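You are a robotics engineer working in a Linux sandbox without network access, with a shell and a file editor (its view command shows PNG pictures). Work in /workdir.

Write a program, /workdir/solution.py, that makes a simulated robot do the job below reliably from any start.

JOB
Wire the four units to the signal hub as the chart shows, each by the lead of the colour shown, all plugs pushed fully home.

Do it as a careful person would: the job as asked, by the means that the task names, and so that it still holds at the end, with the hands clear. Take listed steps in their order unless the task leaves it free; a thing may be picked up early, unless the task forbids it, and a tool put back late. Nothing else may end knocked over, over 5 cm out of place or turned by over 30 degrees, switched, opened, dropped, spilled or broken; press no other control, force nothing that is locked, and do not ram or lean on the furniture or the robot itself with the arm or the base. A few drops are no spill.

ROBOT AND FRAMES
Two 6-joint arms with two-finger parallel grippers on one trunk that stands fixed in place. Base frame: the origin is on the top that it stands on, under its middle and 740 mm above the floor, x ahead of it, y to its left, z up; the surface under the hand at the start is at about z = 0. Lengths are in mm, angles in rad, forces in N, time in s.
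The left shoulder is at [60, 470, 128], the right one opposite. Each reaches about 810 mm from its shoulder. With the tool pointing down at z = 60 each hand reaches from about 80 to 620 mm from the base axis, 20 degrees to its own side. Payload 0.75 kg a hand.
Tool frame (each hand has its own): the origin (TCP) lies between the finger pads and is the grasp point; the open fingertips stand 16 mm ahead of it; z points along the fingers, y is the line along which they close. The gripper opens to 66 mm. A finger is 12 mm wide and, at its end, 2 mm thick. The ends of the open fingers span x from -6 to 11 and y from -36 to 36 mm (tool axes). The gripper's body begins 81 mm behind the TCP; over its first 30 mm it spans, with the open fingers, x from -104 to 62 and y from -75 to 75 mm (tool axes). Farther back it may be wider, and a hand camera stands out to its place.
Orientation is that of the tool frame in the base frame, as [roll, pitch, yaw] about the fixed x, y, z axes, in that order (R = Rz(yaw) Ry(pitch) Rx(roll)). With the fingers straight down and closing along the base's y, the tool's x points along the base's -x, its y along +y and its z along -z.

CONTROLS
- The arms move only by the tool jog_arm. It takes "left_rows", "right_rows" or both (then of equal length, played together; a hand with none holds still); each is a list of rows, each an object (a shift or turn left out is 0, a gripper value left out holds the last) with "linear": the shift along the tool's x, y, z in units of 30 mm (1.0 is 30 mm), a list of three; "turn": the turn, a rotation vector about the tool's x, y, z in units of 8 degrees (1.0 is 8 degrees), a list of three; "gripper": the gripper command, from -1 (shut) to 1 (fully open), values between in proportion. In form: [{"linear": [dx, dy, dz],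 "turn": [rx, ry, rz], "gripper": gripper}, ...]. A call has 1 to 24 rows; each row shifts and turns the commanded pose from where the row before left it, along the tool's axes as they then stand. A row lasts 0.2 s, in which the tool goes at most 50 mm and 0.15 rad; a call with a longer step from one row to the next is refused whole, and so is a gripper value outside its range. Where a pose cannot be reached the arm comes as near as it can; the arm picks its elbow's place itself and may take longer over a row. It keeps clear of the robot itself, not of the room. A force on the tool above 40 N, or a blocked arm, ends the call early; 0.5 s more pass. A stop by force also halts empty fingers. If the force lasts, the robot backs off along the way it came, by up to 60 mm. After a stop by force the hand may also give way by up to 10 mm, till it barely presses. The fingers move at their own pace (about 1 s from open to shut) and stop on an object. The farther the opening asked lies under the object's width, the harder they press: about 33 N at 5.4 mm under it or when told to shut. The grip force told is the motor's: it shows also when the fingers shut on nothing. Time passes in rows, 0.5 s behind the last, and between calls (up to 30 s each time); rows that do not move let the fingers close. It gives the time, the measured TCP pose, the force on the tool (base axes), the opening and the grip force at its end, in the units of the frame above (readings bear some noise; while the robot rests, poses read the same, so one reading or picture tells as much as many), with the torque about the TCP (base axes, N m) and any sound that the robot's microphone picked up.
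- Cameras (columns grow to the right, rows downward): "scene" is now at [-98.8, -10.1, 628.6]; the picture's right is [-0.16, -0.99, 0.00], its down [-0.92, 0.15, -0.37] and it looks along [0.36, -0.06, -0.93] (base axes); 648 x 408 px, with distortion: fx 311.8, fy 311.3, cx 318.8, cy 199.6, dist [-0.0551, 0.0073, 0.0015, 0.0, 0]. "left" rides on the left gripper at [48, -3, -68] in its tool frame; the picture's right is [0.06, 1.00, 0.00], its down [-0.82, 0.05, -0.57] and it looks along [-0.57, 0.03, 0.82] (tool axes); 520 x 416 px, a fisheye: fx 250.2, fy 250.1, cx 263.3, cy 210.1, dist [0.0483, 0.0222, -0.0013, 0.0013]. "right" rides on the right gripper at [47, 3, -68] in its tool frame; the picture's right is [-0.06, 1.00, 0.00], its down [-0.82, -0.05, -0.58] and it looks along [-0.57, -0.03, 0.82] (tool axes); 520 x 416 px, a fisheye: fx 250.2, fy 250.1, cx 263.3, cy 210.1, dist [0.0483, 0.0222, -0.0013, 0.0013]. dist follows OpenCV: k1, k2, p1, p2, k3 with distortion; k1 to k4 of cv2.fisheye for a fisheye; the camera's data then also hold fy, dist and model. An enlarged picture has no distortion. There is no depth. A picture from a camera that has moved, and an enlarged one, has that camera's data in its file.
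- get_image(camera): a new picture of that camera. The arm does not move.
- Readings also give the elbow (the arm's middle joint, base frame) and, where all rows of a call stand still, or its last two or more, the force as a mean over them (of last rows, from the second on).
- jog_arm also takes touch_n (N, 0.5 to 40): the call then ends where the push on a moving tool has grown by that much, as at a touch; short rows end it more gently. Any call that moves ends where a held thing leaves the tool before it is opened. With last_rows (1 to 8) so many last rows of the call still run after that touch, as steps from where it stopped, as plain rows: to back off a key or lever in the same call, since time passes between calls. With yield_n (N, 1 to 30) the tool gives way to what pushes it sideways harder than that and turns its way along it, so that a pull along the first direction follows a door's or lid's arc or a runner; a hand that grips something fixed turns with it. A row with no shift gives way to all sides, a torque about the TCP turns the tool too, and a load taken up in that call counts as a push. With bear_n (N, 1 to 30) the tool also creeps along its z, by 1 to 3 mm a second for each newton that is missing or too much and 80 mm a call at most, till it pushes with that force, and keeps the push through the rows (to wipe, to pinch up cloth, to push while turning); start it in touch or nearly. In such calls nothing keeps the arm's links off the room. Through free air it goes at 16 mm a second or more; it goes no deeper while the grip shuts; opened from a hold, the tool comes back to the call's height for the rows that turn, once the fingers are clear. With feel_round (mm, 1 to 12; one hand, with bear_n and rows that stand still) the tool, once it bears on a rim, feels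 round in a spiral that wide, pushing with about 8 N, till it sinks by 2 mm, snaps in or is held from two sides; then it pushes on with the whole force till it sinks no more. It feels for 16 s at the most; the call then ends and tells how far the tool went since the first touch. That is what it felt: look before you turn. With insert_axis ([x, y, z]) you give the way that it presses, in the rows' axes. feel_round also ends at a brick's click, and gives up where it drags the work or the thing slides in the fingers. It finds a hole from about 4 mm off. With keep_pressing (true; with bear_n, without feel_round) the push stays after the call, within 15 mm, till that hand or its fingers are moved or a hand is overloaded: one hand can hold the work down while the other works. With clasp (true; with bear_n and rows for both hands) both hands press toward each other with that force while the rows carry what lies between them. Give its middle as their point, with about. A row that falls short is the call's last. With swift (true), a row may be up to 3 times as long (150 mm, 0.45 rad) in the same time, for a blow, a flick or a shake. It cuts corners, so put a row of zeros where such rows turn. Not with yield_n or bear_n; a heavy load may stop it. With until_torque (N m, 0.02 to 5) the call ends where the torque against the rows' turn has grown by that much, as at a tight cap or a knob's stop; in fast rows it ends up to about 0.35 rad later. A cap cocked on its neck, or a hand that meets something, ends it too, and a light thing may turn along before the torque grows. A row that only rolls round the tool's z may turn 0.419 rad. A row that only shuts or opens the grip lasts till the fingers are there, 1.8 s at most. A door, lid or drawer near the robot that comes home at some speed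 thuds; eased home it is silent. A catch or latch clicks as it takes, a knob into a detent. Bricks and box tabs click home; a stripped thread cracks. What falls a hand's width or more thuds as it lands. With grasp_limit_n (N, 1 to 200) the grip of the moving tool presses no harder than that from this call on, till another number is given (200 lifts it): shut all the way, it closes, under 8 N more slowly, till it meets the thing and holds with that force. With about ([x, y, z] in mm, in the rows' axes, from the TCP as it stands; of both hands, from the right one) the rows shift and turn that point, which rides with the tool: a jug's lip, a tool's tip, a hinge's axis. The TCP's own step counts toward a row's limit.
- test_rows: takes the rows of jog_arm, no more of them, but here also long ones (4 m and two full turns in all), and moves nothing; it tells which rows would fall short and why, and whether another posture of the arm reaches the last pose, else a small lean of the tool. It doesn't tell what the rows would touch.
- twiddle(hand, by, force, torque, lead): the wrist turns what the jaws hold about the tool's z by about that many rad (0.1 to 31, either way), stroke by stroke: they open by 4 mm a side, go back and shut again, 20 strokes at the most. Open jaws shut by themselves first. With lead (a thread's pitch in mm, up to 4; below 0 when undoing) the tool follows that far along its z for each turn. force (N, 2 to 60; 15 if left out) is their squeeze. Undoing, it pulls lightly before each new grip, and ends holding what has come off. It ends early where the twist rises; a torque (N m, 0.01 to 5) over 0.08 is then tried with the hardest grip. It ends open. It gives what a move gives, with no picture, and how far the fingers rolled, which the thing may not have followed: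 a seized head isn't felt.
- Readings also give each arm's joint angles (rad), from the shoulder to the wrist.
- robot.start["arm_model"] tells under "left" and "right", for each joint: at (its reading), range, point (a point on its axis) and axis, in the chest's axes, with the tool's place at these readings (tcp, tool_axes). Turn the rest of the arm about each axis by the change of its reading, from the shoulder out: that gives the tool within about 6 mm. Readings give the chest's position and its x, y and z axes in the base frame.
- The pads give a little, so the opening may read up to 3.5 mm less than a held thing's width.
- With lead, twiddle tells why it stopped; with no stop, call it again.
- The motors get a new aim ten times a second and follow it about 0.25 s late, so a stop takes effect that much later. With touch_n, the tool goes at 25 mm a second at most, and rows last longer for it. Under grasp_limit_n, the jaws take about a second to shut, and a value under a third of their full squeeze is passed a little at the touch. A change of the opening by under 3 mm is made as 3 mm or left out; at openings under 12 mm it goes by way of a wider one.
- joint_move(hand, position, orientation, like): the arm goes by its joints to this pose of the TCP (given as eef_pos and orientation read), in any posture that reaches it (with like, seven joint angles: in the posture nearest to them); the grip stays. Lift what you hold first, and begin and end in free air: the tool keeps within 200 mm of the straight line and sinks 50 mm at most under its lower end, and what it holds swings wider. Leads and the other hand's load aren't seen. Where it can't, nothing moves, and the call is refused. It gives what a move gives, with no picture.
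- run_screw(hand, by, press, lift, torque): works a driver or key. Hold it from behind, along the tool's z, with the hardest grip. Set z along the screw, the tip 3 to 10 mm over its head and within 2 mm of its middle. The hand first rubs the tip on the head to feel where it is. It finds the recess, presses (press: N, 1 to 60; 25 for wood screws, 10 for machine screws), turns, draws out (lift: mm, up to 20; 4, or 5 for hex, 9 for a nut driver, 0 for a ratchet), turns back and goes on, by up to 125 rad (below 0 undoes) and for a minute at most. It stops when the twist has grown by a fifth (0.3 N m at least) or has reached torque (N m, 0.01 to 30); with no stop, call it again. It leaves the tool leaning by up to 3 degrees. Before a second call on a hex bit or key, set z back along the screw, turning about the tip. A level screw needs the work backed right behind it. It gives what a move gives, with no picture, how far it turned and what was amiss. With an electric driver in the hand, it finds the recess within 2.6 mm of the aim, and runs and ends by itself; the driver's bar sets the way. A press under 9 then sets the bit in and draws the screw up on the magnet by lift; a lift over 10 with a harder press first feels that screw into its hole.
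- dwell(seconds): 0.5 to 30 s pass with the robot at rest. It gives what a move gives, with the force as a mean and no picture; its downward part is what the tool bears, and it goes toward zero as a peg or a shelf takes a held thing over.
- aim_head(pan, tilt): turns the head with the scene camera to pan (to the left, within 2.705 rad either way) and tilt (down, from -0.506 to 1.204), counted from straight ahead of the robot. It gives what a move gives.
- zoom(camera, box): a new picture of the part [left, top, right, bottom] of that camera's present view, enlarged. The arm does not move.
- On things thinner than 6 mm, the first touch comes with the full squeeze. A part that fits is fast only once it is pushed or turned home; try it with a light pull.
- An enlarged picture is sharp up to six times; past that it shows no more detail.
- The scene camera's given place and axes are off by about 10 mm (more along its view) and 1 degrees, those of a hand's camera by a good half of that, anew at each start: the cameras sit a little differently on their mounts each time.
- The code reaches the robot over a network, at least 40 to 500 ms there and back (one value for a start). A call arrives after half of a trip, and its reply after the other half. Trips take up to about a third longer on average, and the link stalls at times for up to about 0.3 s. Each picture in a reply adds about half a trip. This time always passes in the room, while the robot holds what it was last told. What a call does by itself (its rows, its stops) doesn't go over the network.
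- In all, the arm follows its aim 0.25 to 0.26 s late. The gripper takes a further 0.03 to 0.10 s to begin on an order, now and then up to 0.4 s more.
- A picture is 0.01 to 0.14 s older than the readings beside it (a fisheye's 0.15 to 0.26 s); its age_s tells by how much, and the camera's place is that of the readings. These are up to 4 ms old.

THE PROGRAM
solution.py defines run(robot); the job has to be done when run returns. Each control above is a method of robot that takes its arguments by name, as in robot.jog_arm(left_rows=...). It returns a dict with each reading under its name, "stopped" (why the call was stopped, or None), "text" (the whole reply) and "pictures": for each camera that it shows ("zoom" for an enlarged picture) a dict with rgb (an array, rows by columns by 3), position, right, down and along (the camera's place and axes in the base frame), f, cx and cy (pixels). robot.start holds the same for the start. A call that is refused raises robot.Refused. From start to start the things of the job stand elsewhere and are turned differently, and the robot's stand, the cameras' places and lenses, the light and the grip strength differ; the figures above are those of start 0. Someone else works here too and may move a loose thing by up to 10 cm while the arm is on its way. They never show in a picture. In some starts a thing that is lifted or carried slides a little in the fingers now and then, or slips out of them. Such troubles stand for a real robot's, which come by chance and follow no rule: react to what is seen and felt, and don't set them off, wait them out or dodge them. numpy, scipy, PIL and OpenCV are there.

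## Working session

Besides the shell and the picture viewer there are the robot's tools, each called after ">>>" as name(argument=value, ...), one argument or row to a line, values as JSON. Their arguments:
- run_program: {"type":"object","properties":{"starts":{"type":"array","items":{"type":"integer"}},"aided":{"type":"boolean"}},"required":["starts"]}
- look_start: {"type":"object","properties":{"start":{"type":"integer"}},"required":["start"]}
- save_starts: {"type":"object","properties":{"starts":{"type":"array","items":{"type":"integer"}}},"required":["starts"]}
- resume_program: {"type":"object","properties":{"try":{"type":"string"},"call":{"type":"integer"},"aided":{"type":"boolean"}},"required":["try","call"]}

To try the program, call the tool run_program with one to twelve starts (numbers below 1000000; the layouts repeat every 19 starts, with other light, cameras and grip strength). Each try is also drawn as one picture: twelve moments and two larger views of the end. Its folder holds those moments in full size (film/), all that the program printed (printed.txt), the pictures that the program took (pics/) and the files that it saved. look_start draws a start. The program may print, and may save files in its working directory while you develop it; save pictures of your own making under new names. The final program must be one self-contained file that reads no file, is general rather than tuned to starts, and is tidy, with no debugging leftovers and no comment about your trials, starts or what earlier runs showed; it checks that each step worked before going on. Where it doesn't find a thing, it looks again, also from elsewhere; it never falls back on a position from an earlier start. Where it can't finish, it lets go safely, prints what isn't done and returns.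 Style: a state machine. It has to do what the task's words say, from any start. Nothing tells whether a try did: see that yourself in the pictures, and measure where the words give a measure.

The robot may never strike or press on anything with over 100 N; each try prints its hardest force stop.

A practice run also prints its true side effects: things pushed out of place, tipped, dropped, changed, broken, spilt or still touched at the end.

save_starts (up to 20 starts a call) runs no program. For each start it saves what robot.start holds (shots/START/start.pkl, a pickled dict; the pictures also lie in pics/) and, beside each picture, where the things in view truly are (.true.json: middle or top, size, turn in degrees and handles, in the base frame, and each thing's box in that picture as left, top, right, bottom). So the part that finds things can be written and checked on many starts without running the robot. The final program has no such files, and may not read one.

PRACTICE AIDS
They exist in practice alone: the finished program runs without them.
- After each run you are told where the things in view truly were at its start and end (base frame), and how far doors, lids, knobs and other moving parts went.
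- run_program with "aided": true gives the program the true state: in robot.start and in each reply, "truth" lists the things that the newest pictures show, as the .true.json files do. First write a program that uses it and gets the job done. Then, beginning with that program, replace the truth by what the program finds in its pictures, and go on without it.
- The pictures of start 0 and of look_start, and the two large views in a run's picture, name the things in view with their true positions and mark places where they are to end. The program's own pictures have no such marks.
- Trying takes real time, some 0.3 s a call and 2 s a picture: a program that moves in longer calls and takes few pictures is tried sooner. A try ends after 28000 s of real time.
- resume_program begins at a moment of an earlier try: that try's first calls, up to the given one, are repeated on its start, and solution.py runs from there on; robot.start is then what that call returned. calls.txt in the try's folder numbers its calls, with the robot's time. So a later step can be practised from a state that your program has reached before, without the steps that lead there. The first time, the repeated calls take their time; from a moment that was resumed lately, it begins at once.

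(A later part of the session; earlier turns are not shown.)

```bash
cd /workdir && cat src/a_head.py src/e_arm.py
```

```text
"""Wire four units to the signal hub as the chart shows.

Lengths are in mm and angles in rad unless a name says otherwise; places are in the base frame.
"""
import contextlib
import copy
import functools
import itertools
from collections import Counter
from dataclasses import dataclass

import cv2
import numpy as np
from scipy.optimize import least_squares, linear_sum_assignment
from scipy.spatial.transform import Rotation

# A plug: pin, coloured handle, black boot. Its place is the middle of the handle.
HANDLE_RADIUS = 7.5
HANDLE_LENGTH = 32.0
PIN_RADIUS = 3.2
PIN_LENGTH = 30.0
BOOT_RADIUS = 4.3
BOOT_LENGTH = 12.0
CABLE_RADIUS = 2.3
TIP_AHEAD = HANDLE_LENGTH / 2 + PIN_LENGTH
HUES = {"red": 4.0, "yellow": 48.0, "green": 124.0, "blue": 214.0}
VIVID = 0.25

# The boxes of the rig, each with its sockets in the face that looks at the robot.
SOCKET_HEIGHT = 34.0
SOCKET_RADIUS = 3.75
HUB_PITCH = 46.0

UP = np.array([0.0, 0.0, 1.0])
SIDE = {"left": 1.0, "right": -1.0}



# ---------------------------------------------------------------- the arms

HOLD = np.array([0.0, 0.0, 12.0])  # where the middle of a held handle lies in the tool's frame


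class Setback(Exception):
    """A step did not work out; the job goes on from a fresh look at the table."""


class Snag(Setback):
    """Something, most likely another cable, has caught on the hand or on what it holds."""


class Arm:
    """One arm with its gripper and camera.

    Poses are true ones: the offsets of the joints' readings and of the camera's mount are allowed for.
    The joints trail their aim, so `aim` and `q` (what is read) are kept apart.
    """

    JOINTS = [0, 1, 3, 4, 5, 6]
    STIFFNESS = np.array([68.0, 250.0, 250.0, 58.0, 115.0, 60.0]) * 1e3
    FULL_WIDTH = 66.0
    MOST_TUG = 35.0  # the joints' friction alone can read as nearly this much
    MOST_BEARING = 15.0  # with more force from below, the fingers have landed on something

    def __init__(self, robot, hand):
        self.robot, self.hand, self.side = robot, hand, SIDE[hand]
        start = robot.start
        model = start["arm_model"][hand]
        chest = Pose(start["chest position"])
        self.home = np.array(model["at"])[self.JOINTS]
        self.limits = np.array(model["range"])[self.JOINTS]
        self.pivots = chest.point(np.array(model["point"])[self.JOINTS])
        self.axes = np.array([unit(model["axis"][joint]) for joint in self.JOINTS])
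        self.tool = Pose(chest.point(model["tcp"]), Rotation.from_matrix(model["tool_axes"]).as_matrix().T)
        self.offsets = np.zeros(6)
        self.mount = Pose()
        self.snapped = False
        self.take(start)
        self.aim = self.q + self.sag(self.q)
        lens = View(start["pictures"][hand])
        self.lens = lens.placed(self.read.inverse().times(lens))

    def take(self, reply):
        self.read = Pose(reply[f"{self.hand}_eef_pos"],
                         Rotation.from_euler("xyz", reply[f"{self.hand}_orientation"]).as_matrix())
        self.q = self.solve(self.read, np.array(reply[f"{self.hand}_joint angles"])[self.JOINTS])
        self.width = reply[f"{self.hand}_width"]
        self.force = np.array(reply[f"{self.hand}_wrist_force"])
        self.snapped = self.snapped or "snap" in reply["text"]
        self.reply = reply

    @property
    def pose(self):
        return self.forward(self.q + self.offsets)

    def camera_at(self, q):
        return self.forward(q + self.offsets).times(self.lens).times(self.mount)

    def chain(self, q):
        """The tool's pose, and the pivots and axes of the joints."""
        link, pivots, axes = Pose(), [], []
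        for pivot, axis, angle in zip(self.pivots, self.axes, q - self.home):
            pivots.append(link.point(pivot))
            axes.append(link.R @ axis)
            spin = turn(axis, angle)
            link = link.times(Pose(pivot - spin @ pivot, spin))
        return link.times(self.tool), np.array(pivots), np.array(axes)

    def forward(self, q):
        return self.chain(q)[0]

    def solve(self, pose, q):
        q = np.array(q, float)
        for _ in range(60):
            tool, pivots, axes = self.chain(q)
            error = np.r_[pose.p - tool.p, rotvec(pose.R @ tool.R.T)]
            step = np.linalg.lstsq(np.vstack([np.cross(axes, tool.p - pivots).T, axes.T]), error, rcond=None)[0]
            q += step * min(1.0, 0.4 / (np.abs(step).max() + 1e-12))
            if np.abs(step).max() < 1e-5:
                break
        return q

    def joints_for(self, pose, spare=0.0):
        """The readings at which the tool is at a pose, or None if that leaves less than `spare` of the reach."""
        wrist = pose.point(self.tool.local(self.pivots[4]))
        reach = np.linalg.norm(np.diff(self.pivots[[1, 2, 4]], axis=0), axis=1).sum()
        if np.linalg.norm(wrist - self.pivots[1]) > reach - 8.0 - spare:
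            return None
        seed = self.home.copy()
        swing = wrap(yaw_of(wrist - self.pivots[1]) - yaw_of(self.pivots[4] - self.pivots[1]))
        seed[0] += swing * self.axes[0, 2]
        seed[5] += wrap(yaw_of(pose.R[:, 1]) - yaw_of(self.tool.R[:, 1]) - swing) * self.axes[5, 2]
        q = wrap(self.solve(pose, seed) - self.offsets)
        margin = 0.03 + min(0.025 * spare, 0.15)
        inside = np.all((q > self.limits[:, 0] + margin) & (q < self.limits[:, 1] - margin))
        return q if inside and np.linalg.norm(self.forward(q + self.offsets).p - pose.p) < 0.5 else None

    def within_reach(self, pose):
        """The pose or, if the arm cannot take it with ease, the nearest one to it that is shifted or turned."""
        inwards = unit((self.pivots[1] - pose.p) * [1, 1, 0])
        changes = sorted(itertools.product(range(-100, 160, 5), (0.0, 0.15, -0.15, 0.4, -0.4)),
                         key=lambda change: abs(change[0]) + 100 * abs(change[1]))
        others = (Pose(pose.p + way * inwards, turn(UP, angle) @ pose.R) for way, angle in changes)
        return next((other for other in others if self.joints_for(other, 4.0) is not None), pose)

    def target(self, pose):
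        q = self.joints_for(pose)
        if q is None:
            raise Setback(f"the {self.hand} arm cannot reach {pose.p.round()}")
        return q

    def rows(self, start, end, step):
        """Rows that take the tool on a straight line from one set of readings to another."""
        first, last = self.forward(start), self.forward(end)
        axes = [self.forward(q).R for q in np.linspace(start, end, 9)]
        swing = 8 * max(np.linalg.norm(rotvec(a.T @ b)) for a, b in zip(axes, axes[1:]))
        count = max(int(np.ceil(max(np.linalg.norm(last.p - first.p) / step, swing / 0.12))), 1)
        axes = [self.forward(q).R for q in np.linspace(start, end, count + 1)]
        return [{"linear": ((last.p - first.p) @ a / count / 30.0).tolist(),
                 "turn": (rotvec(a.T @ b) / np.radians(8.0)).tolist()} for a, b in zip(axes, axes[1:])]

    def jog(self, rows, **options):
        """Play rows; False if the robot stopped them or cut them short."""
        for first in range(0, len(rows), 24):
            self.take(self.robot.jog_arm(**{f"{self.hand}_rows": rows[first:first + 24]}, **options))
            log_reply(self)  # dev
            if self.reply["stopped"] or "out of reach" in self.reply["text"]:
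                self.aim = self.q + self.sag(self.q)
                return False
        return True

    def send(self, aim, step=30.0):
        rows = self.rows(self.aim, aim, step)
        self.aim = aim
        return self.jog(rows)

    def move(self, *poses, step=30.0, **options):
        """Go through poses in free air."""
        aims = [self.aim] + [q + self.sag(q) for q in map(self.target, poses)]
        rows = [row for start, end in zip(aims, aims[1:]) for row in self.rows(start, end, step)]
        self.aim = aims[-1]
        if not self.jog(rows, **options) or np.abs(self.aim - self.q).max() > 0.09:
            self.anchor()
            raise Snag(f"the {self.hand} arm was held up on its way")

    def creep(self, *poses):
        """The same among cables: slowly, and no farther than the first tug."""
        self.move(*poses, step=20.0, touch_n=self.MOST_TUG)

    def anchor(self):
        """Rest where the arm is. Rows only shift the aim and a stop resets it, so it is given as a whole pose."""
        q = self.q + self.sag(self.q)
        aim = self.forward(q)
        try:
            self.take(self.robot.joint_move(hand=self.hand, position=aim.p.tolist(), like=np.insert(q, 2, 0.0).tolist(),
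                                            orientation=Rotation.from_matrix(aim.R).as_euler("xyz").tolist()))
            log("ANCHOR", np.abs(q - self.sag(q) - self.q).max() * 1e3, self.pose.p, self.reply["stopped"]) if self.pose.p[2] < 240 else None  # dev
            self.aim = q
        except self.robot.Refused:
            log("ANCHOR refused", self.pose.p)  # dev
            self.send(q)

    def stretch(self, q):
        return np.linalg.norm((self.forward(q).p - self.pivots[1])[:2])

    def sag(self, q):
        """How far the aim must lead to bear the arm's weight."""
        stretch = self.stretch(q)
        return -1e-3 * np.array([1.0, 0.048 * stretch - 6.2, 0.012 * stretch + 4.5, 2.0, 0.5, 1.0])

    def lag(self, q):
        """How far the aim must lead before the joints start to turn up, and to turn down."""
        friction = 1e-3 * np.array([2.5, 0.025 * self.stretch(q), 5.0, 2.5, 3.0, 2.0])
        return self.sag(q) + friction, self.sag(q) - friction

    def step_to(self, pose, most=0.05):
        """One correction towards a pose, with the joints' lag allowed for."""
        target = self.target(pose)
        error, lead = target - self.q, self.aim - self.q
        up, down = self.lag(target)
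        lead = np.where(error > 0.002, np.maximum(lead, up), np.where(error < -0.002, np.minimum(lead, down), lead))
        return self.send(target + np.clip(lead, -most, most), 15.0)

    def settle(self, pose, within, point=(0.0, 0.0, 0.0), tries=8):
        """Correct until a point of the tool is that near its place; tells whether it is."""
        for count in range(tries + 1):
            miss = self.pose.point(point) - pose.point(point)
            close = np.all(np.abs(miss) < within) and np.linalg.norm(rotvec(self.pose.R @ pose.R.T)) < 0.025
            if close or count == tries or self.force[2] > self.MOST_BEARING or not self.step_to(pose):
                log("settle", count, miss)  # dev
                return close

    def give(self, force, point):
        """How far the aim must lead for the tool to push with a force at a point."""
        _, pivots, axes = self.chain(self.q + self.offsets)
        return np.cross(axes, point - pivots) @ force / self.STIFFNESS

    def grip(self, width):
        self.jog([{"gripper": 2.0 * width / self.FULL_WIDTH - 1.0}, {}, {}])

    def picture(self, box=None):
        """A picture of the hand's camera at rest, enlarged on a box if one is given."""
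        self.take(self.robot.dwell(seconds=0.5))
        reply = self.robot.get_image(camera=self.hand) if box is None else self.robot.zoom(camera=self.hand, box=box)
        return View(next(iter(reply["pictures"].values()))).placed(self.camera_at(self.q))

    def look(self, points):
        """An enlarged picture of some points."""
        return self.picture(self.lens.placed(self.camera_at(self.q)).box(points))


class Stroke:
    """A straight move into or out of a socket in small steps. `at` gives the tool's pose for a depth along the way."""

    MOST_FORCE = 26.0
    MOST_LEAD = 72.0  # with its aim farther ahead, the arm counts as blocked

    def __init__(self, arm, at, way):
        self.arm, self.at, self.way = arm, at, way
        here = arm.target(at(self.depth))
        self.lead = np.where(arm.target(at(self.depth + 1.0)) > here, *arm.lag(here))

    @property
    def depth(self):
        return (self.arm.pose.point(HOLD) - self.at(0.0).point(HOLD)) @ self.way

    def step(self, length, force=0.0, steering=0.0, wiggle=np.zeros(3)):
        """Go on by a length, steering back to the line; tells how far the tool got."""
        arm, before = self.arm, self.depth
        aim = arm.target(self.at(before + length)) + self.lead + arm.give(wiggle, arm.pose.point(HOLD) + 30 * self.way)
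        push = arm.give(force * self.way, arm.pose.point(HOLD))
        while push.any() and np.linalg.norm(arm.forward(aim + push).p - arm.read.p) > self.MOST_LEAD:
            push *= 0.99 * (np.abs(push).max() > 0.01)
        arm.send(aim + push, 6.0)
        log("step %.1f F%.1f" % (length, force), "%.1f" % self.depth, ((arm.pose.point(HOLD) - self.at(self.depth).point(HOLD)) @ frame(self.way, [0, 1, 0]))[1:], arm.force)  # dev
        up, down = arm.lag(arm.q)
        self.lead = np.clip(self.lead + steering * (arm.target(self.at(self.depth)) - arm.q), down - 0.008, up + 0.008)
        return self.depth - before

    def advance(self, depth, length):
        """Go through free air to a depth."""
        for _ in range(12):
            if self.depth < depth - 0.7:
                self.step(np.clip(depth - self.depth, 1.5, length), steering=0.6)

    def enter(self):
        """Feel the pin into the mouth with a light push; tells whether it went in."""
        self.advance(-1.0, 2.0)
        force = 0.0
        while self.depth < 7.0 and force < 12.0:
            if self.step(1.8, force, steering=0.4) < 0.6:
                force += np.clip(force, 0.5, 2.0)
        return self.depth > 6.0

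    def drive(self, depth, done=lambda: False):
        """Go on with growing force, wiggling where it sticks, until that is done or a depth is reached."""
        arm, force = self.arm, 2.0
        outwards = unit((arm.pose.p - arm.pivots[1]) * [1, 1, 0]) * np.sign(self.way[0])
        wiggles = 3 * [-4 * UP, 4 * outwards, 4 * UP, 2 * outwards]
        wiggle = np.zeros(3)
        for _ in range(40):
            if self.step(2.0, force, wiggle=wiggle) < 1.5:
                wiggle = wiggles.pop(0) if force >= 17.0 else wiggle
                force = min(force + np.clip(34.0 - np.linalg.norm(arm.force), 0.0, 3.0), self.MOST_FORCE)
            if done() or self.depth >= depth or not wiggles or arm.reply["stopped"]:
                break

    def ease_off(self):
        self.arm.send(self.arm.q + (self.lead + self.arm.sag(self.arm.q)) / 2, 12.0)

    def push_home(self):
        """Push till the plug snaps in, then on to its stop; tells whether it snapped."""
        self.arm.snapped = False
        self.drive(PIN_LENGTH + 7.0, lambda: self.arm.snapped)
        if self.arm.snapped and not self.arm.reply["stopped"]:
            self.step(2.0, 14.0)
        self.ease_off()
        return self.arm.snapped

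    def back_off(self):
        for _ in range(3):
            self.arm.step_to(self.at(self.depth - 4.0))
```

```bash
cd /workdir && cat src/g_plan.py src/h_job.py
```

```text
# ---------------------------------------------------------------- planning

TILT = 22.0
REACH_SPARE = 22.0
LONGEST_LEVER = 490.0  # farther to the side of its shoulder, an arm is too soft to push a plug home
CABLE_SPAN = 400.0  # how far apart the plugs of a lead may be taken
CABLE_HOLD = 55.0  # a cable is handled as if a plug lay this far ahead of the fingers


def above_table(pose, opening):
    """The pose, raised if need be till the fingertips clear the table."""
    corners = list(itertools.product((-6.0, 6.0), (-opening / 2, opening / 2), [16.0]))
    return pose.shifted(max(0.5 - pose.point(corners)[:, 2].min(), 0.0) * UP)


@dataclass(frozen=True)
class Grasp:
    """How the hand meets a plug: angles in degrees, and how far ahead of the handle's middle the fingers close."""
    tilt: float = TILT
    roll: float = 0.0
    skew: float = 0.0
    ahead: float = 0.0

    @property
    def opening(self):
        return (32.0 if self.ahead == -CABLE_HOLD else 25.0) + 0.3 * abs(self.skew)

    @property
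    def awkwardness(self):
        leaning = abs(self.tilt - TILT) / 12 + abs(self.roll) / 14 + abs(self.skew) / 18
        return leaning + max(self.ahead, 0) / 8 + min(abs(self.ahead), 12) / 12

    def pose(self, plug):
        lean = hand_pose(np.zeros(3), *np.radians([self.skew, self.tilt, self.roll]))
        axes = frame(plug.axis, np.cross(UP, plug.axis)) @ lean.R
        return above_table(Pose(plug.centre + self.ahead * plug.axis - axes @ HOLD, axes), self.opening)

    def held(self, colour):
        """Where the plug should lie in the tool's frame once the fingers have shut on it."""
        axis = direction(np.pi, np.radians(self.tilt))
        return Plug(colour, HOLD - self.ahead * axis, axis)


GRASPS = [Grasp(*way) for way in itertools.product((TILT, 32.0, 12.0), (0.0, 13.0, -13.0),
                                                   (0.0, 15.0, -15.0, 30.0, -30.0), (0.0, -7.0, 5.0, -12.0, 11.0))]
CABLE_GRASPS = [Grasp(tilt, roll, 0.0, -CABLE_HOLD) for tilt in (10.0, -8.0, 24.0) for roll in (0.0, 8.0, -8.0)]


@dataclass
class Task:
    """A plug to take to a socket or, where that cannot be done at once, to a free spot."""
    arm: Arm
    plug: Plug
    grasp: Grasp = Grasp()
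    socket: int = None
    spot: Plug = None
    held: Plug = None  # how the plug lies in the tool's frame while it is off the table
    lifted: Pose = None  # where the hand was once it had lifted the plug
    measured: bool = False
    setbacks: int = 0

    @property
    def by_cable(self):
        return self.grasp in CABLE_GRASPS


def pose_putting(held, tip, axis):
    """The pose of the tool at which a held plug has its tip at a place and points along an axis."""
    axes = frame(axis, np.cross(UP, axis)) @ frame(held.axis, [0.0, 1.0, 0.0]).T
    return Pose(tip - axes @ held.tip, axes)


def gripper_points(opening):
    """Points on the fingers, the rail, the camera with its bracket, and the wrist, in the tool's frame."""
    points = []
    for z in np.linspace(16, -69, 9):
        x, y = np.interp(-z, [-16, 59], [6, 28]), opening / 2 + np.interp(-z, [-16, 34, 69], [2, 24, 27])
        points += itertools.product((-x, 0, x), (-y, y), [z])
    points += itertools.product((-35, 0, 30), np.linspace(-76, 76, 9), (-69, -106))
    points += itertools.product([62], (-16, 16), (-59, -85))
    points += itertools.product((-65, -110), (-28, 0, 28), (-88, -138))
    points += itertools.product((-40, 0, 40), (-40, 0, 40), (-150, -200, -240))
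    return np.array(points, float)


class Planner:
    """Picks the next plug, the hand and grasp for it, and where it goes."""

    def __init__(self, arms, rig, table, plugs, seated, misses):
        self.arms, self.rig, self.table, self.plugs, self.misses = arms, rig, table, plugs, misses
        self.seated = list(seated.values())
        self.seats = {plug.colour: plug.centre for plug in self.seated}
        boxes = [([0, -102, 0], [75, 102, 66])]
        for y in rig.spread[4:]:
            boxes += [([0, y - 42, 0], [70, y + 42, 66]), ([10, y - 38, 0], [70, y + 38, 135])]
        boxes += [([-55, rig.spread[socket] - 9, 0], [0, rig.spread[socket] + 9, 43]) for socket in seated]
        pole = rig.local(np.zeros(3))
        boxes += [(pole - [50, 50, 0], pole + [48, 50, 45]), (pole - [120, 30, 0], pole + [30, 30, 700])]
        for arm in arms:
            foot = rig.local(arm.pivots[0] * [1, 1, 0])
            boxes.append((foot - [95, 95, 0], foot + [95, 95, 190]))
        self.low, self.high = np.array(boxes, float).transpose(1, 0, 2)

    def clearance(self, pose, opening):
        points = self.rig.local(pose.point(gripper_points(opening)))[:, None]
        return np.linalg.norm(np.maximum(np.maximum(self.low - points, points - self.high), 0), axis=2).min()

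    def fits(self, arm, plug, grasp, spare=5.0):
        pose = grasp.pose(plug)
        return self.clearance(pose, grasp.opening) > 6.0 and all(
            arm.joints_for(pose.shifted(height * UP), spare) is not None for height in (0.0, 70.0))

    def reaches(self, arm, socket):
        """Whether an arm can push a plug home in a socket."""
        seated = Plug("", self.rig.sockets[socket] - HANDLE_LENGTH / 2 * self.rig.inward, self.rig.inward)
        firm = arm is self.taker(socket) or abs(seated.centre[1] - arm.pivots[0, 1]) < LONGEST_LEVER
        return firm and arm.joints_for(Grasp().pose(seated), REACH_SPARE) is not None

    def room_behind(self, task, pose, most):
        """How far, up to `most`, the hand can draw a plug back along the table and then lift it."""
        for way in np.linspace(most, 0.0, 7):
            back = pose.shifted(-way * task.plug.axis)
            if self.clearance(back, 15.0) > 6.0 and task.arm.joints_for(back.shifted(70 * UP), 4.0) is not None:
                return way
        return 0.0

    def cable_ahead(self, plug):
        """Whether a cable lies over the front of a plug, or close to it."""
        things = self.table.coloured.copy()
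        handle = self.table.pixels(plug.surface(-18.0, 19.0, HANDLE_RADIUS + 2)).round().astype(np.int32)
        cv2.fillConvexPoly(things, cv2.convexHull(handle), 0.0)
        things = np.maximum(things, self.table.coloured - self.table.masks[plug.colour])
        yaw = np.array([yaw_of(plug.axis)])
        return self.table.share(things, [plug.centre], yaw, np.arange(4, 56), np.arange(-5, 6)).item() > 0.03

    def crowding(self, image, plug, grasp, aside):
        """The share of the ground at some distances beside the fingers' middle that things take up."""
        yaw = np.array([yaw_of(plug.axis) + np.radians(grasp.skew)])
        middle = plug.centre + (grasp.ahead - 1.0) * plug.axis
        return self.table.share(image, [middle], yaw, np.linspace(-9, 9, 10), np.r_[aside, -aside]).item()

    def missed(self, arm, plug, grasp):
        """How much the earlier misses at about the same place count against a grasp."""
        place = grasp.pose(plug).p
        return sum(1.0 + (miss.arm is arm and miss.grasp == grasp) for miss in self.misses
                   if miss.plug.colour == plug.colour and np.linalg.norm(miss.grasp.pose(miss.plug).p - place) < 15)

    def best_grasp(self, arm, plug, grasps):
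        """The cost of the best of some grasps with an arm, how much is in its way, and that grasp; or None."""
        if np.linalg.norm((plug.centre - arm.pivots[1])[:2]) > 760:
            return None
        things = self.table.clutter(self.plugs, plug if grasps is GRASPS else None)
        cables = self.table.coloured - self.table.masks[plug.colour]
        options = []
        for grasp in grasps:
            in_way = (10 * self.crowding(things, plug, grasp, np.linspace(10, grasp.opening / 2 + 6, 5))
                      + 20 * self.crowding(cables, plug, grasp, np.array([1.0, 3.0, 5.0, 7.0])))
            options.append((grasp.awkwardness + in_way + self.missed(arm, plug, grasp), in_way, grasp))
        options.sort(key=lambda option: option[0])
        return next((option for option in options if self.fits(arm, plug, option[2])), None)

    def free_spot(self, task, taker):
        """A clear place where the task's arm can lay its plug and another arm can take it; or None."""
        things = self.table.clutter([other for other in self.plugs if other is not task.plug], task.plug)
        things -= 0.6 * self.table.masks[task.plug.colour] * things
        options = []
        for back, y, yaw in itertools.product(range(90, 330, 15), range(-210, 211, 15), range(-80, 81, 20)):
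            spot = Plug(task.plug.colour, self.rig.point([-back, y, HANDLE_RADIUS]), direction(np.radians(yaw)))
            wrist = spot.centre[1] - 70 * spot.axis[1]
            slack = np.linalg.norm(spot.centre - self.seats.get(spot.colour, spot.centre)) < CABLE_SPAN
            if slack and spot.centre[0] > 110 and (abs(wrist) < 85 or (taker is task.arm and wrist * taker.side > 0)):
                centres, yaws = [spot.centre], np.array([yaw_of(spot.axis)])
                under = self.table.share(things, centres, yaws, np.arange(-30, 48, 3), np.arange(-21, 22, 3)).item()
                around = self.table.share(things, centres, yaws, np.arange(-60, 70, 4), np.arange(-48, 49, 4)).item()
                swing = abs(wrap(yaws[0] - yaw_of(task.plug.axis)))
                options.append((40 * under + 20 * around + 0.7 * swing + abs(back - 140) / 200, spot))
        options.sort(key=lambda option: option[0])
        laying = Grasp(task.grasp.tilt, ahead=task.grasp.ahead)
        return next((spot for _, spot in options if self.clearance(laying.pose(spot), 25.0) > 25.0
                     and self.fits(task.arm, spot, laying, 25.0) and self.fits(taker, spot, Grasp(), 25.0)), None)

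    def taker(self, socket):
        """The arm that is nearer to a socket."""
        return max(self.arms, key=lambda arm: arm.side * self.rig.sockets[socket][1])

    def first_task(self, options, socket):
        """Of (cost, task) pairs the cheapest task that has a socket or gets a spot; or None."""
        for _, task in sorted(options, key=lambda option: option[0]):
            if task.socket is None:
                task.spot = self.free_spot(task, self.taker(socket))
            if task.socket is not None or task.spot is not None:
                return task
        return None

    def by_handle(self, colour, socket, most_in_way):
        """The task that brings a plug of a colour to a socket, or nearer to it; or None."""
        options = []
        for plug, arm in itertools.product(self.plugs, self.arms):
            option = self.best_grasp(arm, plug, GRASPS) if plug.colour == colour else None
            if option is not None and option[1] < most_in_way:
                direct = self.reaches(arm, socket) and option[2].ahead < 8.0
                cost = option[0] - self.rig.local(plug.centre)[0] / 80 + 3.0 * (not direct)
                log("  option", plug.colour, plug.centre[:2], arm.hand, option, direct, cost)  # dev
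                options.append((cost, Task(arm, plug, option[2], socket if direct else None)))
        return self.first_task(options, socket)

    def by_cable(self, colour, socket):
        """The task that draws a buried or cornered plug into the open by its cable; or None."""
        seat = self.seats.get(colour, self.rig.point([200.0, 0.0, 0.0]))
        ends = [plug.centre for plug in self.plugs if plug.colour == colour] or [self.table.far_end(colour, seat)]
        options = []
        for end in (end for end in ends if end is not None):
            for (way, place, towards), arm in itertools.product(self.table.cable_holds(colour, end), self.arms):
                plug = Plug(colour, place + CABLE_HOLD * towards + UP, towards)
                option = self.best_grasp(arm, plug, CABLE_GRASPS)
                if option is not None:
                    near_seat = np.linalg.norm(place - seat) < 150
                    options.append((option[0] + 2 * option[1] + way / 40 + 4 * near_seat, Task(arm, plug, option[2])))
        return self.first_task(options, socket)

    def off_socket(self, strip, socket):
        """The task that draws a cable away that hangs across a socket; or None."""
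        mouth, inward = self.rig.sockets[socket], self.rig.inward
        options = []
        for colour, mask in strip.masks.items():
            if strip.share(mask, [mouth], np.array([self.rig.yaw]), np.arange(-18, 15), np.arange(-12, 13)) < 0.03:
                continue
            for (way, place, along), arm in itertools.product(self.table.cable_holds(colour, mouth), self.arms):
                towards = along * np.sign(along @ inward)
                plug = Plug(colour, place + CABLE_HOLD * towards + UP, towards)
                option = self.best_grasp(arm, plug, CABLE_GRASPS)
                if option is not None and all(np.linalg.norm(place - seat.centre) > 90 for seat in self.seated):
                    task = Task(arm, plug, option[2], spot=plug.carried(Pose(-80 * inward)))
                    options.append((option[0] + 2 * option[1] + way / 40 - 2 * towards @ inward, task))
        return min(options, key=lambda option: option[0])[1] if options else None

    def lead_order(self, open_sockets):
        """The colours still to be wired: a begun lead first, then those that lie near the rig."""
        waiting = [colour for colour, sockets in open_sockets.items() if sockets]

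        def rank(colour):
            places = [self.rig.local(plug.centre) for plug in self.plugs if plug.colour == colour]
            crossing = any(place[1] * self.rig.spread[open_sockets[colour][0]] < 0 for place in places)
            return len(open_sockets[colour]), min((-place[0] for place in places), default=500) + 50 * crossing

        return sorted(waiting, key=rank)


# ---------------------------------------------------------------- the job

MOST_SURVEYS = 4
MOST_ROUNDS = 80
MOST_SETBACKS = 60
MOST_PRESSES = 1
MOST_SWEEPS = 4
EMPTY_GRIP = 0.7
AIM_BELOW = 1.0  # a held pin is seen that much lower than it is
HEAD_AIMS = [(0.0, 0.98), (0.0, 0.85), (0.15, 1.05), (-0.15, 0.92)]

# Where a hand looks at the sockets from: before the faces, to its own side, height, yaw to that side, tilt (degrees).
CALIBRATION_VIEWS = [(100, 110, 170, -12, 38), (110, 50, 160, 0, 42), (150, 110, 120, -22, 28),
                     (150, 210, 135, -45, 15), (160, 270, 110, 0, 30), (130, 350, 95, -35, 22), (70, 335, 80, 0, 22),
                     (70, 205, 80, 0, 22), (120, 170, 85, 25, 22), (110, 80, 80, -25, 22), (80, 30, 80, 0, 22)]


class Job:
    def __init__(self, robot):
        self.robot = robot
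        self.arms = [Arm(robot, hand) for hand in SIDE]
        self.head = None
        self.head_fix = Pose()
        self.head_sockets = None
        self.rig = None
        self.wanted = {}  # socket -> colour
        self.entered = set()  # sockets with a pin in them
        self.home = set()  # sockets whose plug has snapped home
        self.home_depth = {}  # socket -> how deep its plug showed when it had just snapped home
        self.pressed = Counter()  # socket -> tries at a plug that is part way in
        self.swept = Counter()  # socket -> tries at drawing a cable away from it
        self.planner = None
        self.task = None
        self.misses = []  # the tasks that failed since a plug last went home
        self.fumbles = Counter()  # colour -> misses at its handle since it was last drawn by its cable
        self.turned = []  # plugs that a hand's camera found to point the other way than the map suggests
        self.surveys = 0
        self.rounds = 0

    # ---- looking with the head

    def park(self, arm):
        arm.move(hand_pose([230.0, arm.side * 430.0, 280.0]), step=40.0)
        arm.anchor()

    def aim_head(self, pan, tilt):
        self.robot.aim_head(pan=pan, tilt=tilt)
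        self.robot.dwell(seconds=0.5)
        self.head = View(self.robot.get_image(camera="scene")["pictures"]["scene"])

    def head_view(self, points):
        """An enlarged picture of these points from the head."""
        place = self.head.times(self.head_fix)
        reply = self.robot.zoom(camera="scene", box=self.head.placed(place).box(points))
        return View(reply["pictures"]["zoom"]).placed(place)

    def read_rig(self):
        """The sockets as the head sees them, and the colour that the chart asks for in each; or None."""
        tiles = [[[x, y + dy, SOCKET_HEIGHT] for x in (250, 510) for dy in (-180, 180)] for y in (-300, 0, 300)]
        found = pick_sockets([place for tile in tiles for place in socket_candidates(self.head_view(tile))])
        if found is None:
            return None
        sockets, rig = np.vstack(found), Rig.through(*found)
        labels = []
        for index, place in enumerate(sockets):
            view = self.head_view([place + rig.R @ [0, y, z] for y in (-50, 50) for z in (-10, 35)])
            labels.append(socket_label(view, place, rig.inward, 14 if index < 4 else 40))
        for half, far in ((290, 190), (380, 290)):
            chart = rig.point([[x, y, z] for y in (-half, half) for x, z in ((90, 10), (far, 230))])
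            words = chart_words(self.head_view(chart).rgb)
            if words is not None:
                units = match_print([name for name, _ in words.values()], labels[4:])
                ports = match_print([letter for _, letter in words.values()], labels[:4])
                if units is not None and ports is not None:
                    return sockets, rig, dict(zip([*map(int, ports), *(4 + int(u) for u in units)], 2 * list(words)))
        return None

    def map_table(self):
        """Maps at the height of lying plugs and of seated ones."""
        tiles = [[[x, y, 0.0] for x in (-50, self.rig.p[0] + 20) for y in ys] for ys in ((-420, 20), (-20, 420))]
        views = [self.head_view(tile) for tile in tiles]
        return TableMap(views, self.rig, HANDLE_RADIUS), TableMap(views, self.rig, SOCKET_HEIGHT)

    def search_table(self):
        """A map from the hands' cameras, for a plug that the head does not find."""
        views = []
        for arm in self.arms:
            for y in (330.0, 110.0):
                arm.move(arm.within_reach(hand_pose([self.rig.p[0] - 40.0, arm.side * y, 200.0])))
                view = arm.picture()
                corners = [[x, arm.side * y + aside, 0.0] for x in (60.0, self.rig.p[0]) for aside in (-120, 120)]
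                views += [view, arm.look(corners)]
            self.park(arm)
        return TableMap(views[::2] + views[1::2], self.rig, HANDLE_RADIUS)

    # ---- states

    def survey(self):
        """Find the sockets and read the chart."""
        self.surveys += 1
        if self.surveys > MOST_SURVEYS:
            return None
        for arm in self.arms:
            self.park(arm)
        for pan, tilt in HEAD_AIMS:
            self.aim_head(pan, tilt)
            reading = self.read_rig()
            if reading is not None:
                self.head_sockets, self.rig, self.wanted = reading
                log("rig", self.rig.figures, self.wanted)  # dev
                return self.calibrate
        raise Setback("the sockets or the chart cannot be made out")

    def calibrate(self):
        """Look at the sockets with each hand from several places, to learn where the hands really are."""
        calibration = Calibration(self.arms, self.rig)
        change = 8.0 * (self.surveys - 1)
        for arm in self.arms:
            for back, side, height, yaw, tilt in CALIBRATION_VIEWS:
                rig = calibration.rig
                pose = hand_pose(rig.point([-back, arm.side * (side + change), height + change]),
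                                 rig.yaw + arm.side * np.radians(yaw), np.radians(tilt))
                if arm.joints_for(pose) is not None:
                    arm.move(pose)
                    calibration.add(arm)
            self.park(arm)
            calibration.add_fingertips(arm)
        for arm in self.arms:
            calibration.match(arm, 0.03)
        for arm in self.arms:  # dev
            log("cal", arm.hand, arm.offsets * 1e3, arm.mount.p, rotvec(arm.mount.R) * 1e3, [(len(m), round(float(np.abs(m).max()) * 1e3, 1)) for m in calibration.misses(arm)])  # dev
        if min(calibration.agreeing(arm) for arm in self.arms) < 7:
            raise Setback("the hands' views of the sockets do not agree")
        self.rig = calibration.rig
        self.head_fix = head_correction(self.head, bearings(self.head, self.head_sockets), self.rig.sockets)
        log("rig", self.rig.figures, np.degrees(self.rig.yaw), "head", self.head_fix.p, rotvec(self.head_fix.R) * 1e3)  # dev
        return self.choose
```

```bash
cd /workdir && cat summ.py pushes.py maps.py tmp/d5.py mkexp.py devhead.py dev.py; python3 summ.py 041 | cut -c1-260 | head -60
```

```text
# python3 summ.py runprefix -> one short account per start
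import sys,glob,re
for d in sorted(glob.glob(f'/workdir/runs/{sys.argv[1]}_start*'),key=lambda d:int(d.split('start')[1])):
    out=[]; top=0; miss=0
    for l in open(d+'/out.txt'):
        m=re.match(r'\[(\d+)\] (.*)',l)
        if not m: 
            if 'Error' in l: out.append('CRASH '+l.strip())
            continue
        c,t=m.groups()
        if t.startswith('TASK'):
            g=re.search(r"TASK (\w)\w+ Plug\(colour='(\w+)'.*Grasp\(tilt=(.*?), roll=(.*?), skew=(.*?), ahead=(.*?)\) (\w+)",t)
            v=[float(x) for x in g.groups()[2:6]]; out.append(f"| {g[1].upper()}{g[2][:3]}>{g[7][0]}"+('' if v==[22,0,0,0] else '(%d,%d,%d,%d)'%tuple(v))); top=0; miss=0
        elif t.startswith('SWEEP') and 'True' in t: out.append('| SWEEP'+t[6])
        elif t.startswith('step'): top=max(top,float(re.search(r'F([\d.]+)',t)[1]))
        elif t.startswith('BIAS'): out.append('e%d'%top); top=0
        elif t.startswith('socket moved'):
            miss+=1
            if miss>2 and miss%2: out.append('retry')
        elif 'REPLY' in t:
            if 'snap' in t and 'REPLY None' in t: out.append('snap')
            else: out.append(f'<{c}:'+('40N' if 'passed its limit' in t else 'tug' if 'changed by' in t else t.strip()[6:70])+'>')
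        elif t.startswith('SETBACK'): out.append(f'<<{c}:{t[8:42].replace('the ','')}>>')
        elif t.startswith('STATE press'): out.append('| PRESS'); top=0
        elif t.startswith('STATE withdraw') and top: out.append('%d'%top); top=0
    last=open(d+'/printed.txt').read().strip().split('\n')[-1] if glob.glob(d+'/printed.txt') else ''
    print(d.split('_')[-1],last[:100],'\n   ',' '.join(out)[:1500])
import sys,glob,re
for d in sorted(glob.glob(f'/workdir/runs/{sys.argv[1]}_start*')):
    cur=None
    for l in open(d+'/out.txt'):
        if 'BIAS' in l or '] boot' in l: head=' '.join(l.split()[:5]); cur=[]; end=''; ang=re.findall(r'\[(.*?)\]',l)[-1].split()[1:]
        elif cur is not None and '] step' in l:
            m=re.search(r'F([\d.]+) (\S+) \[(.*?)\] \[(.*?)\]',l); cur.append((float(m[1]),float(m[2]),m[3].split(),[round(float(x)) for x in m[4].split()]))
        elif cur is not None and 'REPLY' in l: end+='SNAP' if 'snap' in l else 'STOP'
        elif cur is not None and 'STATE' in l:
            stuck=[c for c in cur if 18<c[1]<23.5][-1:] or cur[-1:]
            if cur: print(d.split('_')[-1],head,ang,'top',max(c[0] for c in cur),'n',len(cur),stuck,'end',cur[-1][1],cur[-1][2],end)
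            cur=None
# python3 maps.py run [rounds...] -> montage of table maps
exec(open('/workdir/dev.py').read())
ms=kept(sys.argv[1],'map'); sel=[int(a) for a in sys.argv[2:]] or range(1,len(ms)+1); ims=[]
for k in sel:
    m=ms[k-1 if k>0 else k]; im=np.ascontiguousarray(np.clip(m[2][::-1,::-1][40:540,110:930]*1.3,0,255).astype(np.uint8)); cv2.putText(im,f'{k} [{m[1]}]',(5,490),0,1.2,(255,0,255),2); ims.append(im)
cols=1 if len(ims)==1 else 2 if len(ims)<=4 else 3 if len(ims)<=12 else 4
while len(ims)%cols: ims.append(0*ims[0])
M=np.vstack([np.hstack(ims[i:i+cols]) for i in range(0,len(ims),cols)]); s=min(1,1300/M.shape[1])
cv2.imwrite('/workdir/tmp/m.png',cv2.resize(M,None,fx=s,fy=s,interpolation=cv2.INTER_AREA)[...,::-1])
exec(open('/workdir/dev.py').read())
ims=[]
for run,call in [a.split('@') for a in sys.argv[1:]]:
    e=[e for e in kept(run) if e[0] in('held','lying','socket') and e[1]<=int(call)][-1]
    im=cv2.resize(np.clip(e[2].rgb*1.4,0,255).astype(np.uint8),(320,320),interpolation=cv2.INTER_AREA); cv2.putText(im,f'{run[-2:]} {e[0]} {e[1]}',(5,18),0,0.6,(255,0,255),1); ims.append(im)
while len(ims)>4 and len(ims)%4: ims.append(0*ims[0])
cv2.imwrite('/workdir/tmp/m.png',np.vstack([np.hstack(ims[i:i+4]) for i in range(0,len(ims),4)])[...,::-1])
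# python3 mkexp.py run call body.py -> solution.py that resumes with calibration and aims at that call
import sys,pickle,glob,subprocess
exec(open('dev.py').read())
run,call=sys.argv[1],int(sys.argv[2])
ks=pickle.load(open(glob.glob(f'runs/{run}')[0]+'/log.pkl','rb'))
st=[e for e in ks if e[0]=='state' and e[1]<=call][-1][2]
for e in ks:
    if e[0]=='jog' and e[1]<=call: st['arms'][e[2]=='right']['aim']=e[3]
model=pickle.load(open('shots/%d/start.pkl'%(int(run.split('start')[1])%19),'rb'))
open('tmp/exp.py','w').write('import base64\nRESUME=pickle.loads(base64.b64decode(%r))\n'%__import__('base64').b64encode(pickle.dumps((call,st)))+(open(sys.argv[3]).read() if len(sys.argv)>3 else ''))
subprocess.run(['python3','build.py','dev','tmp/exp.py'])
import pickle, builtins, time, traceback
np.set_printoptions(precision=1, suppress=True, linewidth=200)
_out = open('out.txt', 'w'); _kept = []; _calls = [0]
_lines = [0]
def log(*a):
    _lines[0] += 1
    if _lines[0] > 30000: raise _Enough('log budget used up')
    builtins.print(f'[{_calls[0]}]', *[round(float(x), 2) if isinstance(x, (float, np.floating)) else x for x in a], file=_out, flush=True)
def log_reply(arm):
    r = arm.reply
    _kept.append(('jog', _calls[0], arm.hand, arm.aim.copy(), arm.q.copy(), arm.force, r[arm.hand + '_moment'], arm.width))
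    extra = [l for l in r['text'].split('\n') if l.strip() and not l.startswith(('left_', 'right_', 'chest', 'head ', 'time')) and 'joints allow' not in l and 'stops so far' not in l]
    if extra or r['stopped']: log('   REPLY', r['stopped'], extra)
def keep(*a): _kept.append((a[0], _calls[0]) + tuple(dict(vars(x), _cls=type(x).__name__) if isinstance(x, (Pose, Plug)) else x for x in a[1:]))
_t0 = time.time()
class _Enough(BaseException): pass
class _Counted:
    def __init__(s, robot):
        s._r = robot; s.start = robot.start; s.Refused = robot.Refused
        if RESUME is not None: s.start = dict(robot.start, pictures={h: dict(rgb=np.zeros((4, 4, 3)), position=[0, 0, 0], right=[1, 0, 0], down=[0, 1, 0], along=[0, 0, 1], f=1, cx=0, cy=0) for h in SIDE})
    def __getattr__(s, n):
        f = getattr(s._r, n)
        def g(**k):
            _calls[0] += 1
            if _calls[0] > 2200 or time.time() - _t0 > 1500: raise _Enough('call budget used up')
            return f(**k)
        return g

RESUME = None
def checkpoint(job):
    _kept.append(('state', _calls[0], dict(rig=job.rig.figures, wanted=job.wanted, entered=set(job.entered), home=set(job.home), pressed=dict(job.pressed), rounds=job.rounds - 1,
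        head={k: v for k, v in vars(job.head).items() if k != 'rgb'}, fix=vars(job.head_fix), arms=[dict(offsets=a.offsets, mount=vars(a.mount), aim=a.aim, lens={k: v for k, v in vars(a.lens).items() if k != 'rgb'}) for a in job.arms])))
def _make(cls, d):
    o = object.__new__(cls); o.__dict__.update(d); return o
def resume(job):
    if RESUME is None: return None
    _calls[0], d = RESUME
    job.rig = Rig(*d['rig']); job.wanted, job.entered, job.home, job.pressed, job.rounds = d['wanted'], d['entered'], d['home'], Counter(d['pressed']), d['rounds']
    job.head = _make(View, d['head']); job.head_fix = _make(Pose, d['fix'])
    for a, e in zip(job.arms, d['arms']): a.offsets, a.mount, a.aim, a.lens = e['offsets'], _make(Pose, e['mount']), e['aim'], _make(View, e['lens'])
    return job.choose
import pickle,sys,glob,json,time
def log(*a): pass
def keep(*a): pass
exec(''.join(open(f).read() for f in sorted(glob.glob('/workdir/src/[a-w]_*.py'))))
np.set_printoptions(precision=1,suppress=True,linewidth=170)
def loadview(path):
    d=json.load(open(path[:-4]+'.json')); d['rgb']=cv2.imread(path)[...,::-1].copy(); return View(d)

def revive(x):
    if isinstance(x,dict) and '_cls' in x:
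        o=object.__new__(globals()[x['_cls']]); o.__dict__.update(x); return o
    return x
def kept(run,tag=None):
    return [tuple(revive(x) for x in e) for e in pickle.load(open(glob.glob(f'/workdir/runs/{run}')[0]+'/log.pkl','rb')) if tag is None or e[0]==tag]
start1026 All plugs are home. 
    | Rblu>6 e0 snap 17 | Lblu>0(12,-13,-30,0) e1 snap 17 | Lgre>N | Rgre>7 e0 snap 14 | Lgre>N(24,0,0,-55) | Lgre>2 <<366:green plug does not show where>> | Rgre>2 <<377:green plug does not show where>> | Rgre>N(24,-8,0,-55) | Lgre>2 <<414:fingers are 15.4 mm
start1033 All plugs are home. 
    | Rblu>6 e0 snap 14 | Rblu>N | Lblu>0 e0 snap 17 | Lgre>N(22,0,0,-7) | Rgre>7 e0 snap 17 | Lgre>N(24,0,0,-55) | Lgre>2 e0 snap 17 | Lyel>4(12,0,15,0) <<435:a cable rides on plug>> | Lred>N(24,0,0,-55) | Lred>5 <485:tug> <<486:left arm was held up on its wa
start1035 <run_path>._Enough: call budget used up 
    | Lgre>N | Rgre>7 e0 snap 14 | Rgre>2 e0 snap 17 | Rblu>6(22,0,0,-12) <257:stopped in row 2 (right hand): the held thing left the tool; the> <<258:right arm was held up on its w>> | Rblu>N(24,0,0,-55) | Rblu>6 <<301:a cable rides on plug>> | Rblu>N(24,0,0,
start1045 All plugs are home. 
    | Rblu>6 e0 snap 17 | Lblu>0(12,-13,-15,0) e2 snap 17 | Lgre>N | Rgre>7 e0 snap 17 | Lgre>N(24,0,0,-55) <338:40N> <<339:left arm was held up on its wa>> | Lgre>2 e1 snap 17 | Lred>5(22,0,0,-12) e0 snap 23 | Lred>N | Rred>3 e4 snap 17 | Ryel>N(22,0,0,-12) |
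start1049 All plugs are home. 
    | Rblu>6 e0 snap 14 | Rblu>N | Lblu>0 e0 snap 17 | Lgre>N | Rgre>7 e6 snap 17 | Lgre>2(22,0,0,-7) e0 snap 17 | Lred>5 e0 snap 14 | Lred>N | Rred>3 e0 snap 17 | Ryel>N(22,0,0,-12) | Lyel>4 e0 snap 14 | Lyel>1 e0 snap 17
start1052 All plugs are home. 
    | Rblu>6 e0 snap 14 | Rblu>N | Lblu>0 e1 snap 17 | Lgre>N | Rgre>7 e0 snap 14 | Lgre>2 e2 snap 20 | Lred>5 e0 snap 14 | Lred>N | Rred>3 e4 snap 20 | Ryel>N | Lyel>4 e2 snap 14 | Lyel>1 e4 <768:stopped in row 2 (left hand): the arm was blocked; the commande
start1054 All plugs are home. 
    | Lgre>N | Rgre>7(22,13,15,0) e0 snap 14 | Rgre>2(32,-13,0,0) e4 snap 17 | Rblu>6 e0 snap 14 | Rblu>N(32,-13,0,-7) <<317:fingers are 14.8 mm apart and >> | Rblu>N(22,0,15,0) | Lblu>0(22,0,-15,0) e1 snap 17 | Lred>5 e0 snap 14 | Lred>N | Rred>3 e2 snap 17 |
start1058 All plugs are home. 
    | Rblu>6 e1 snap 14 | Rblu>N | Lblu>0 e0 snap 14 | Lgre>N | Rgre>7 e4 snap 14 | Lgre>2(22,0,30,-7) <<346:a cable rides on plug>> | Rgre>N(24,0,0,-55) | Lgre>2 e0 snap 17 | Lred>5 e0 snap 14 | Lred>N | Rred>3 e0 snap 14 | Lyel>4 <<582:yellow plug points oth
start1061 All plugs are home. 
    | Rblu>6 e2 snap 14 | Rblu>N | Lblu>0 e0 snap 14 | Lgre>N(12,0,0,0) | Rgre>7 e0 snap 20 | Rgre>N(24,0,0,-55) | Rgre>2 e0 snap 17 | Lyel>4(22,0,0,-7) e0 snap 14 | Lyel>1(22,0,0,-12) e0 snap 14 | Lred>5 e0 snap 20 | Lred>N | Rred>3 e6 snap 23
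start1087 All plugs are home. 
    | Rblu>6 e0 snap 14 | Rblu>N | Lblu>0 e0 snap 14 | Lgre>N | Rgre>7 e0 snap 14 | Lgre>2 e0 snap 20 | Ryel>N | Lyel>4 e0 snap 17 | Lyel>1(22,0,0,-7) e0 snap 20 | Lred>5 e0 snap 17 | Lred>N | Rred>3 e1 snap 17
start1088 All plugs are home. 
    | Lgre>N(22,0,15,0) | Rgre>7 e0 snap 14 | Lgre>2 e2 snap 17 | Rblu>6 e0 snap 17 | Lblu>0(22,-13,-30,0) e0 snap 17 | Lred>5 e0 snap 14 | Lred>N | Rred>3 e0 snap 17 | Lyel>4(22,0,-15,0) e4 snap 17 | Lyel>1(32,-13,0,0) e1 snap 20
start1089 All plugs are home. 
    | Rblu>6 e0 snap 14 | Rblu>N | Lblu>0 e0 snap 14 | Lgre>N | Rgre>7 e0 snap 14 | Lgre>2 e0 snap 17 | Ryel>N | Lyel>4 e0 snap 14 | Lyel>1 e0 snap 17 | Rred>N(12,0,30,0) | Lred>5 e1 snap 14 | Rred>3(22,0,15,0) e0 snap 14
```

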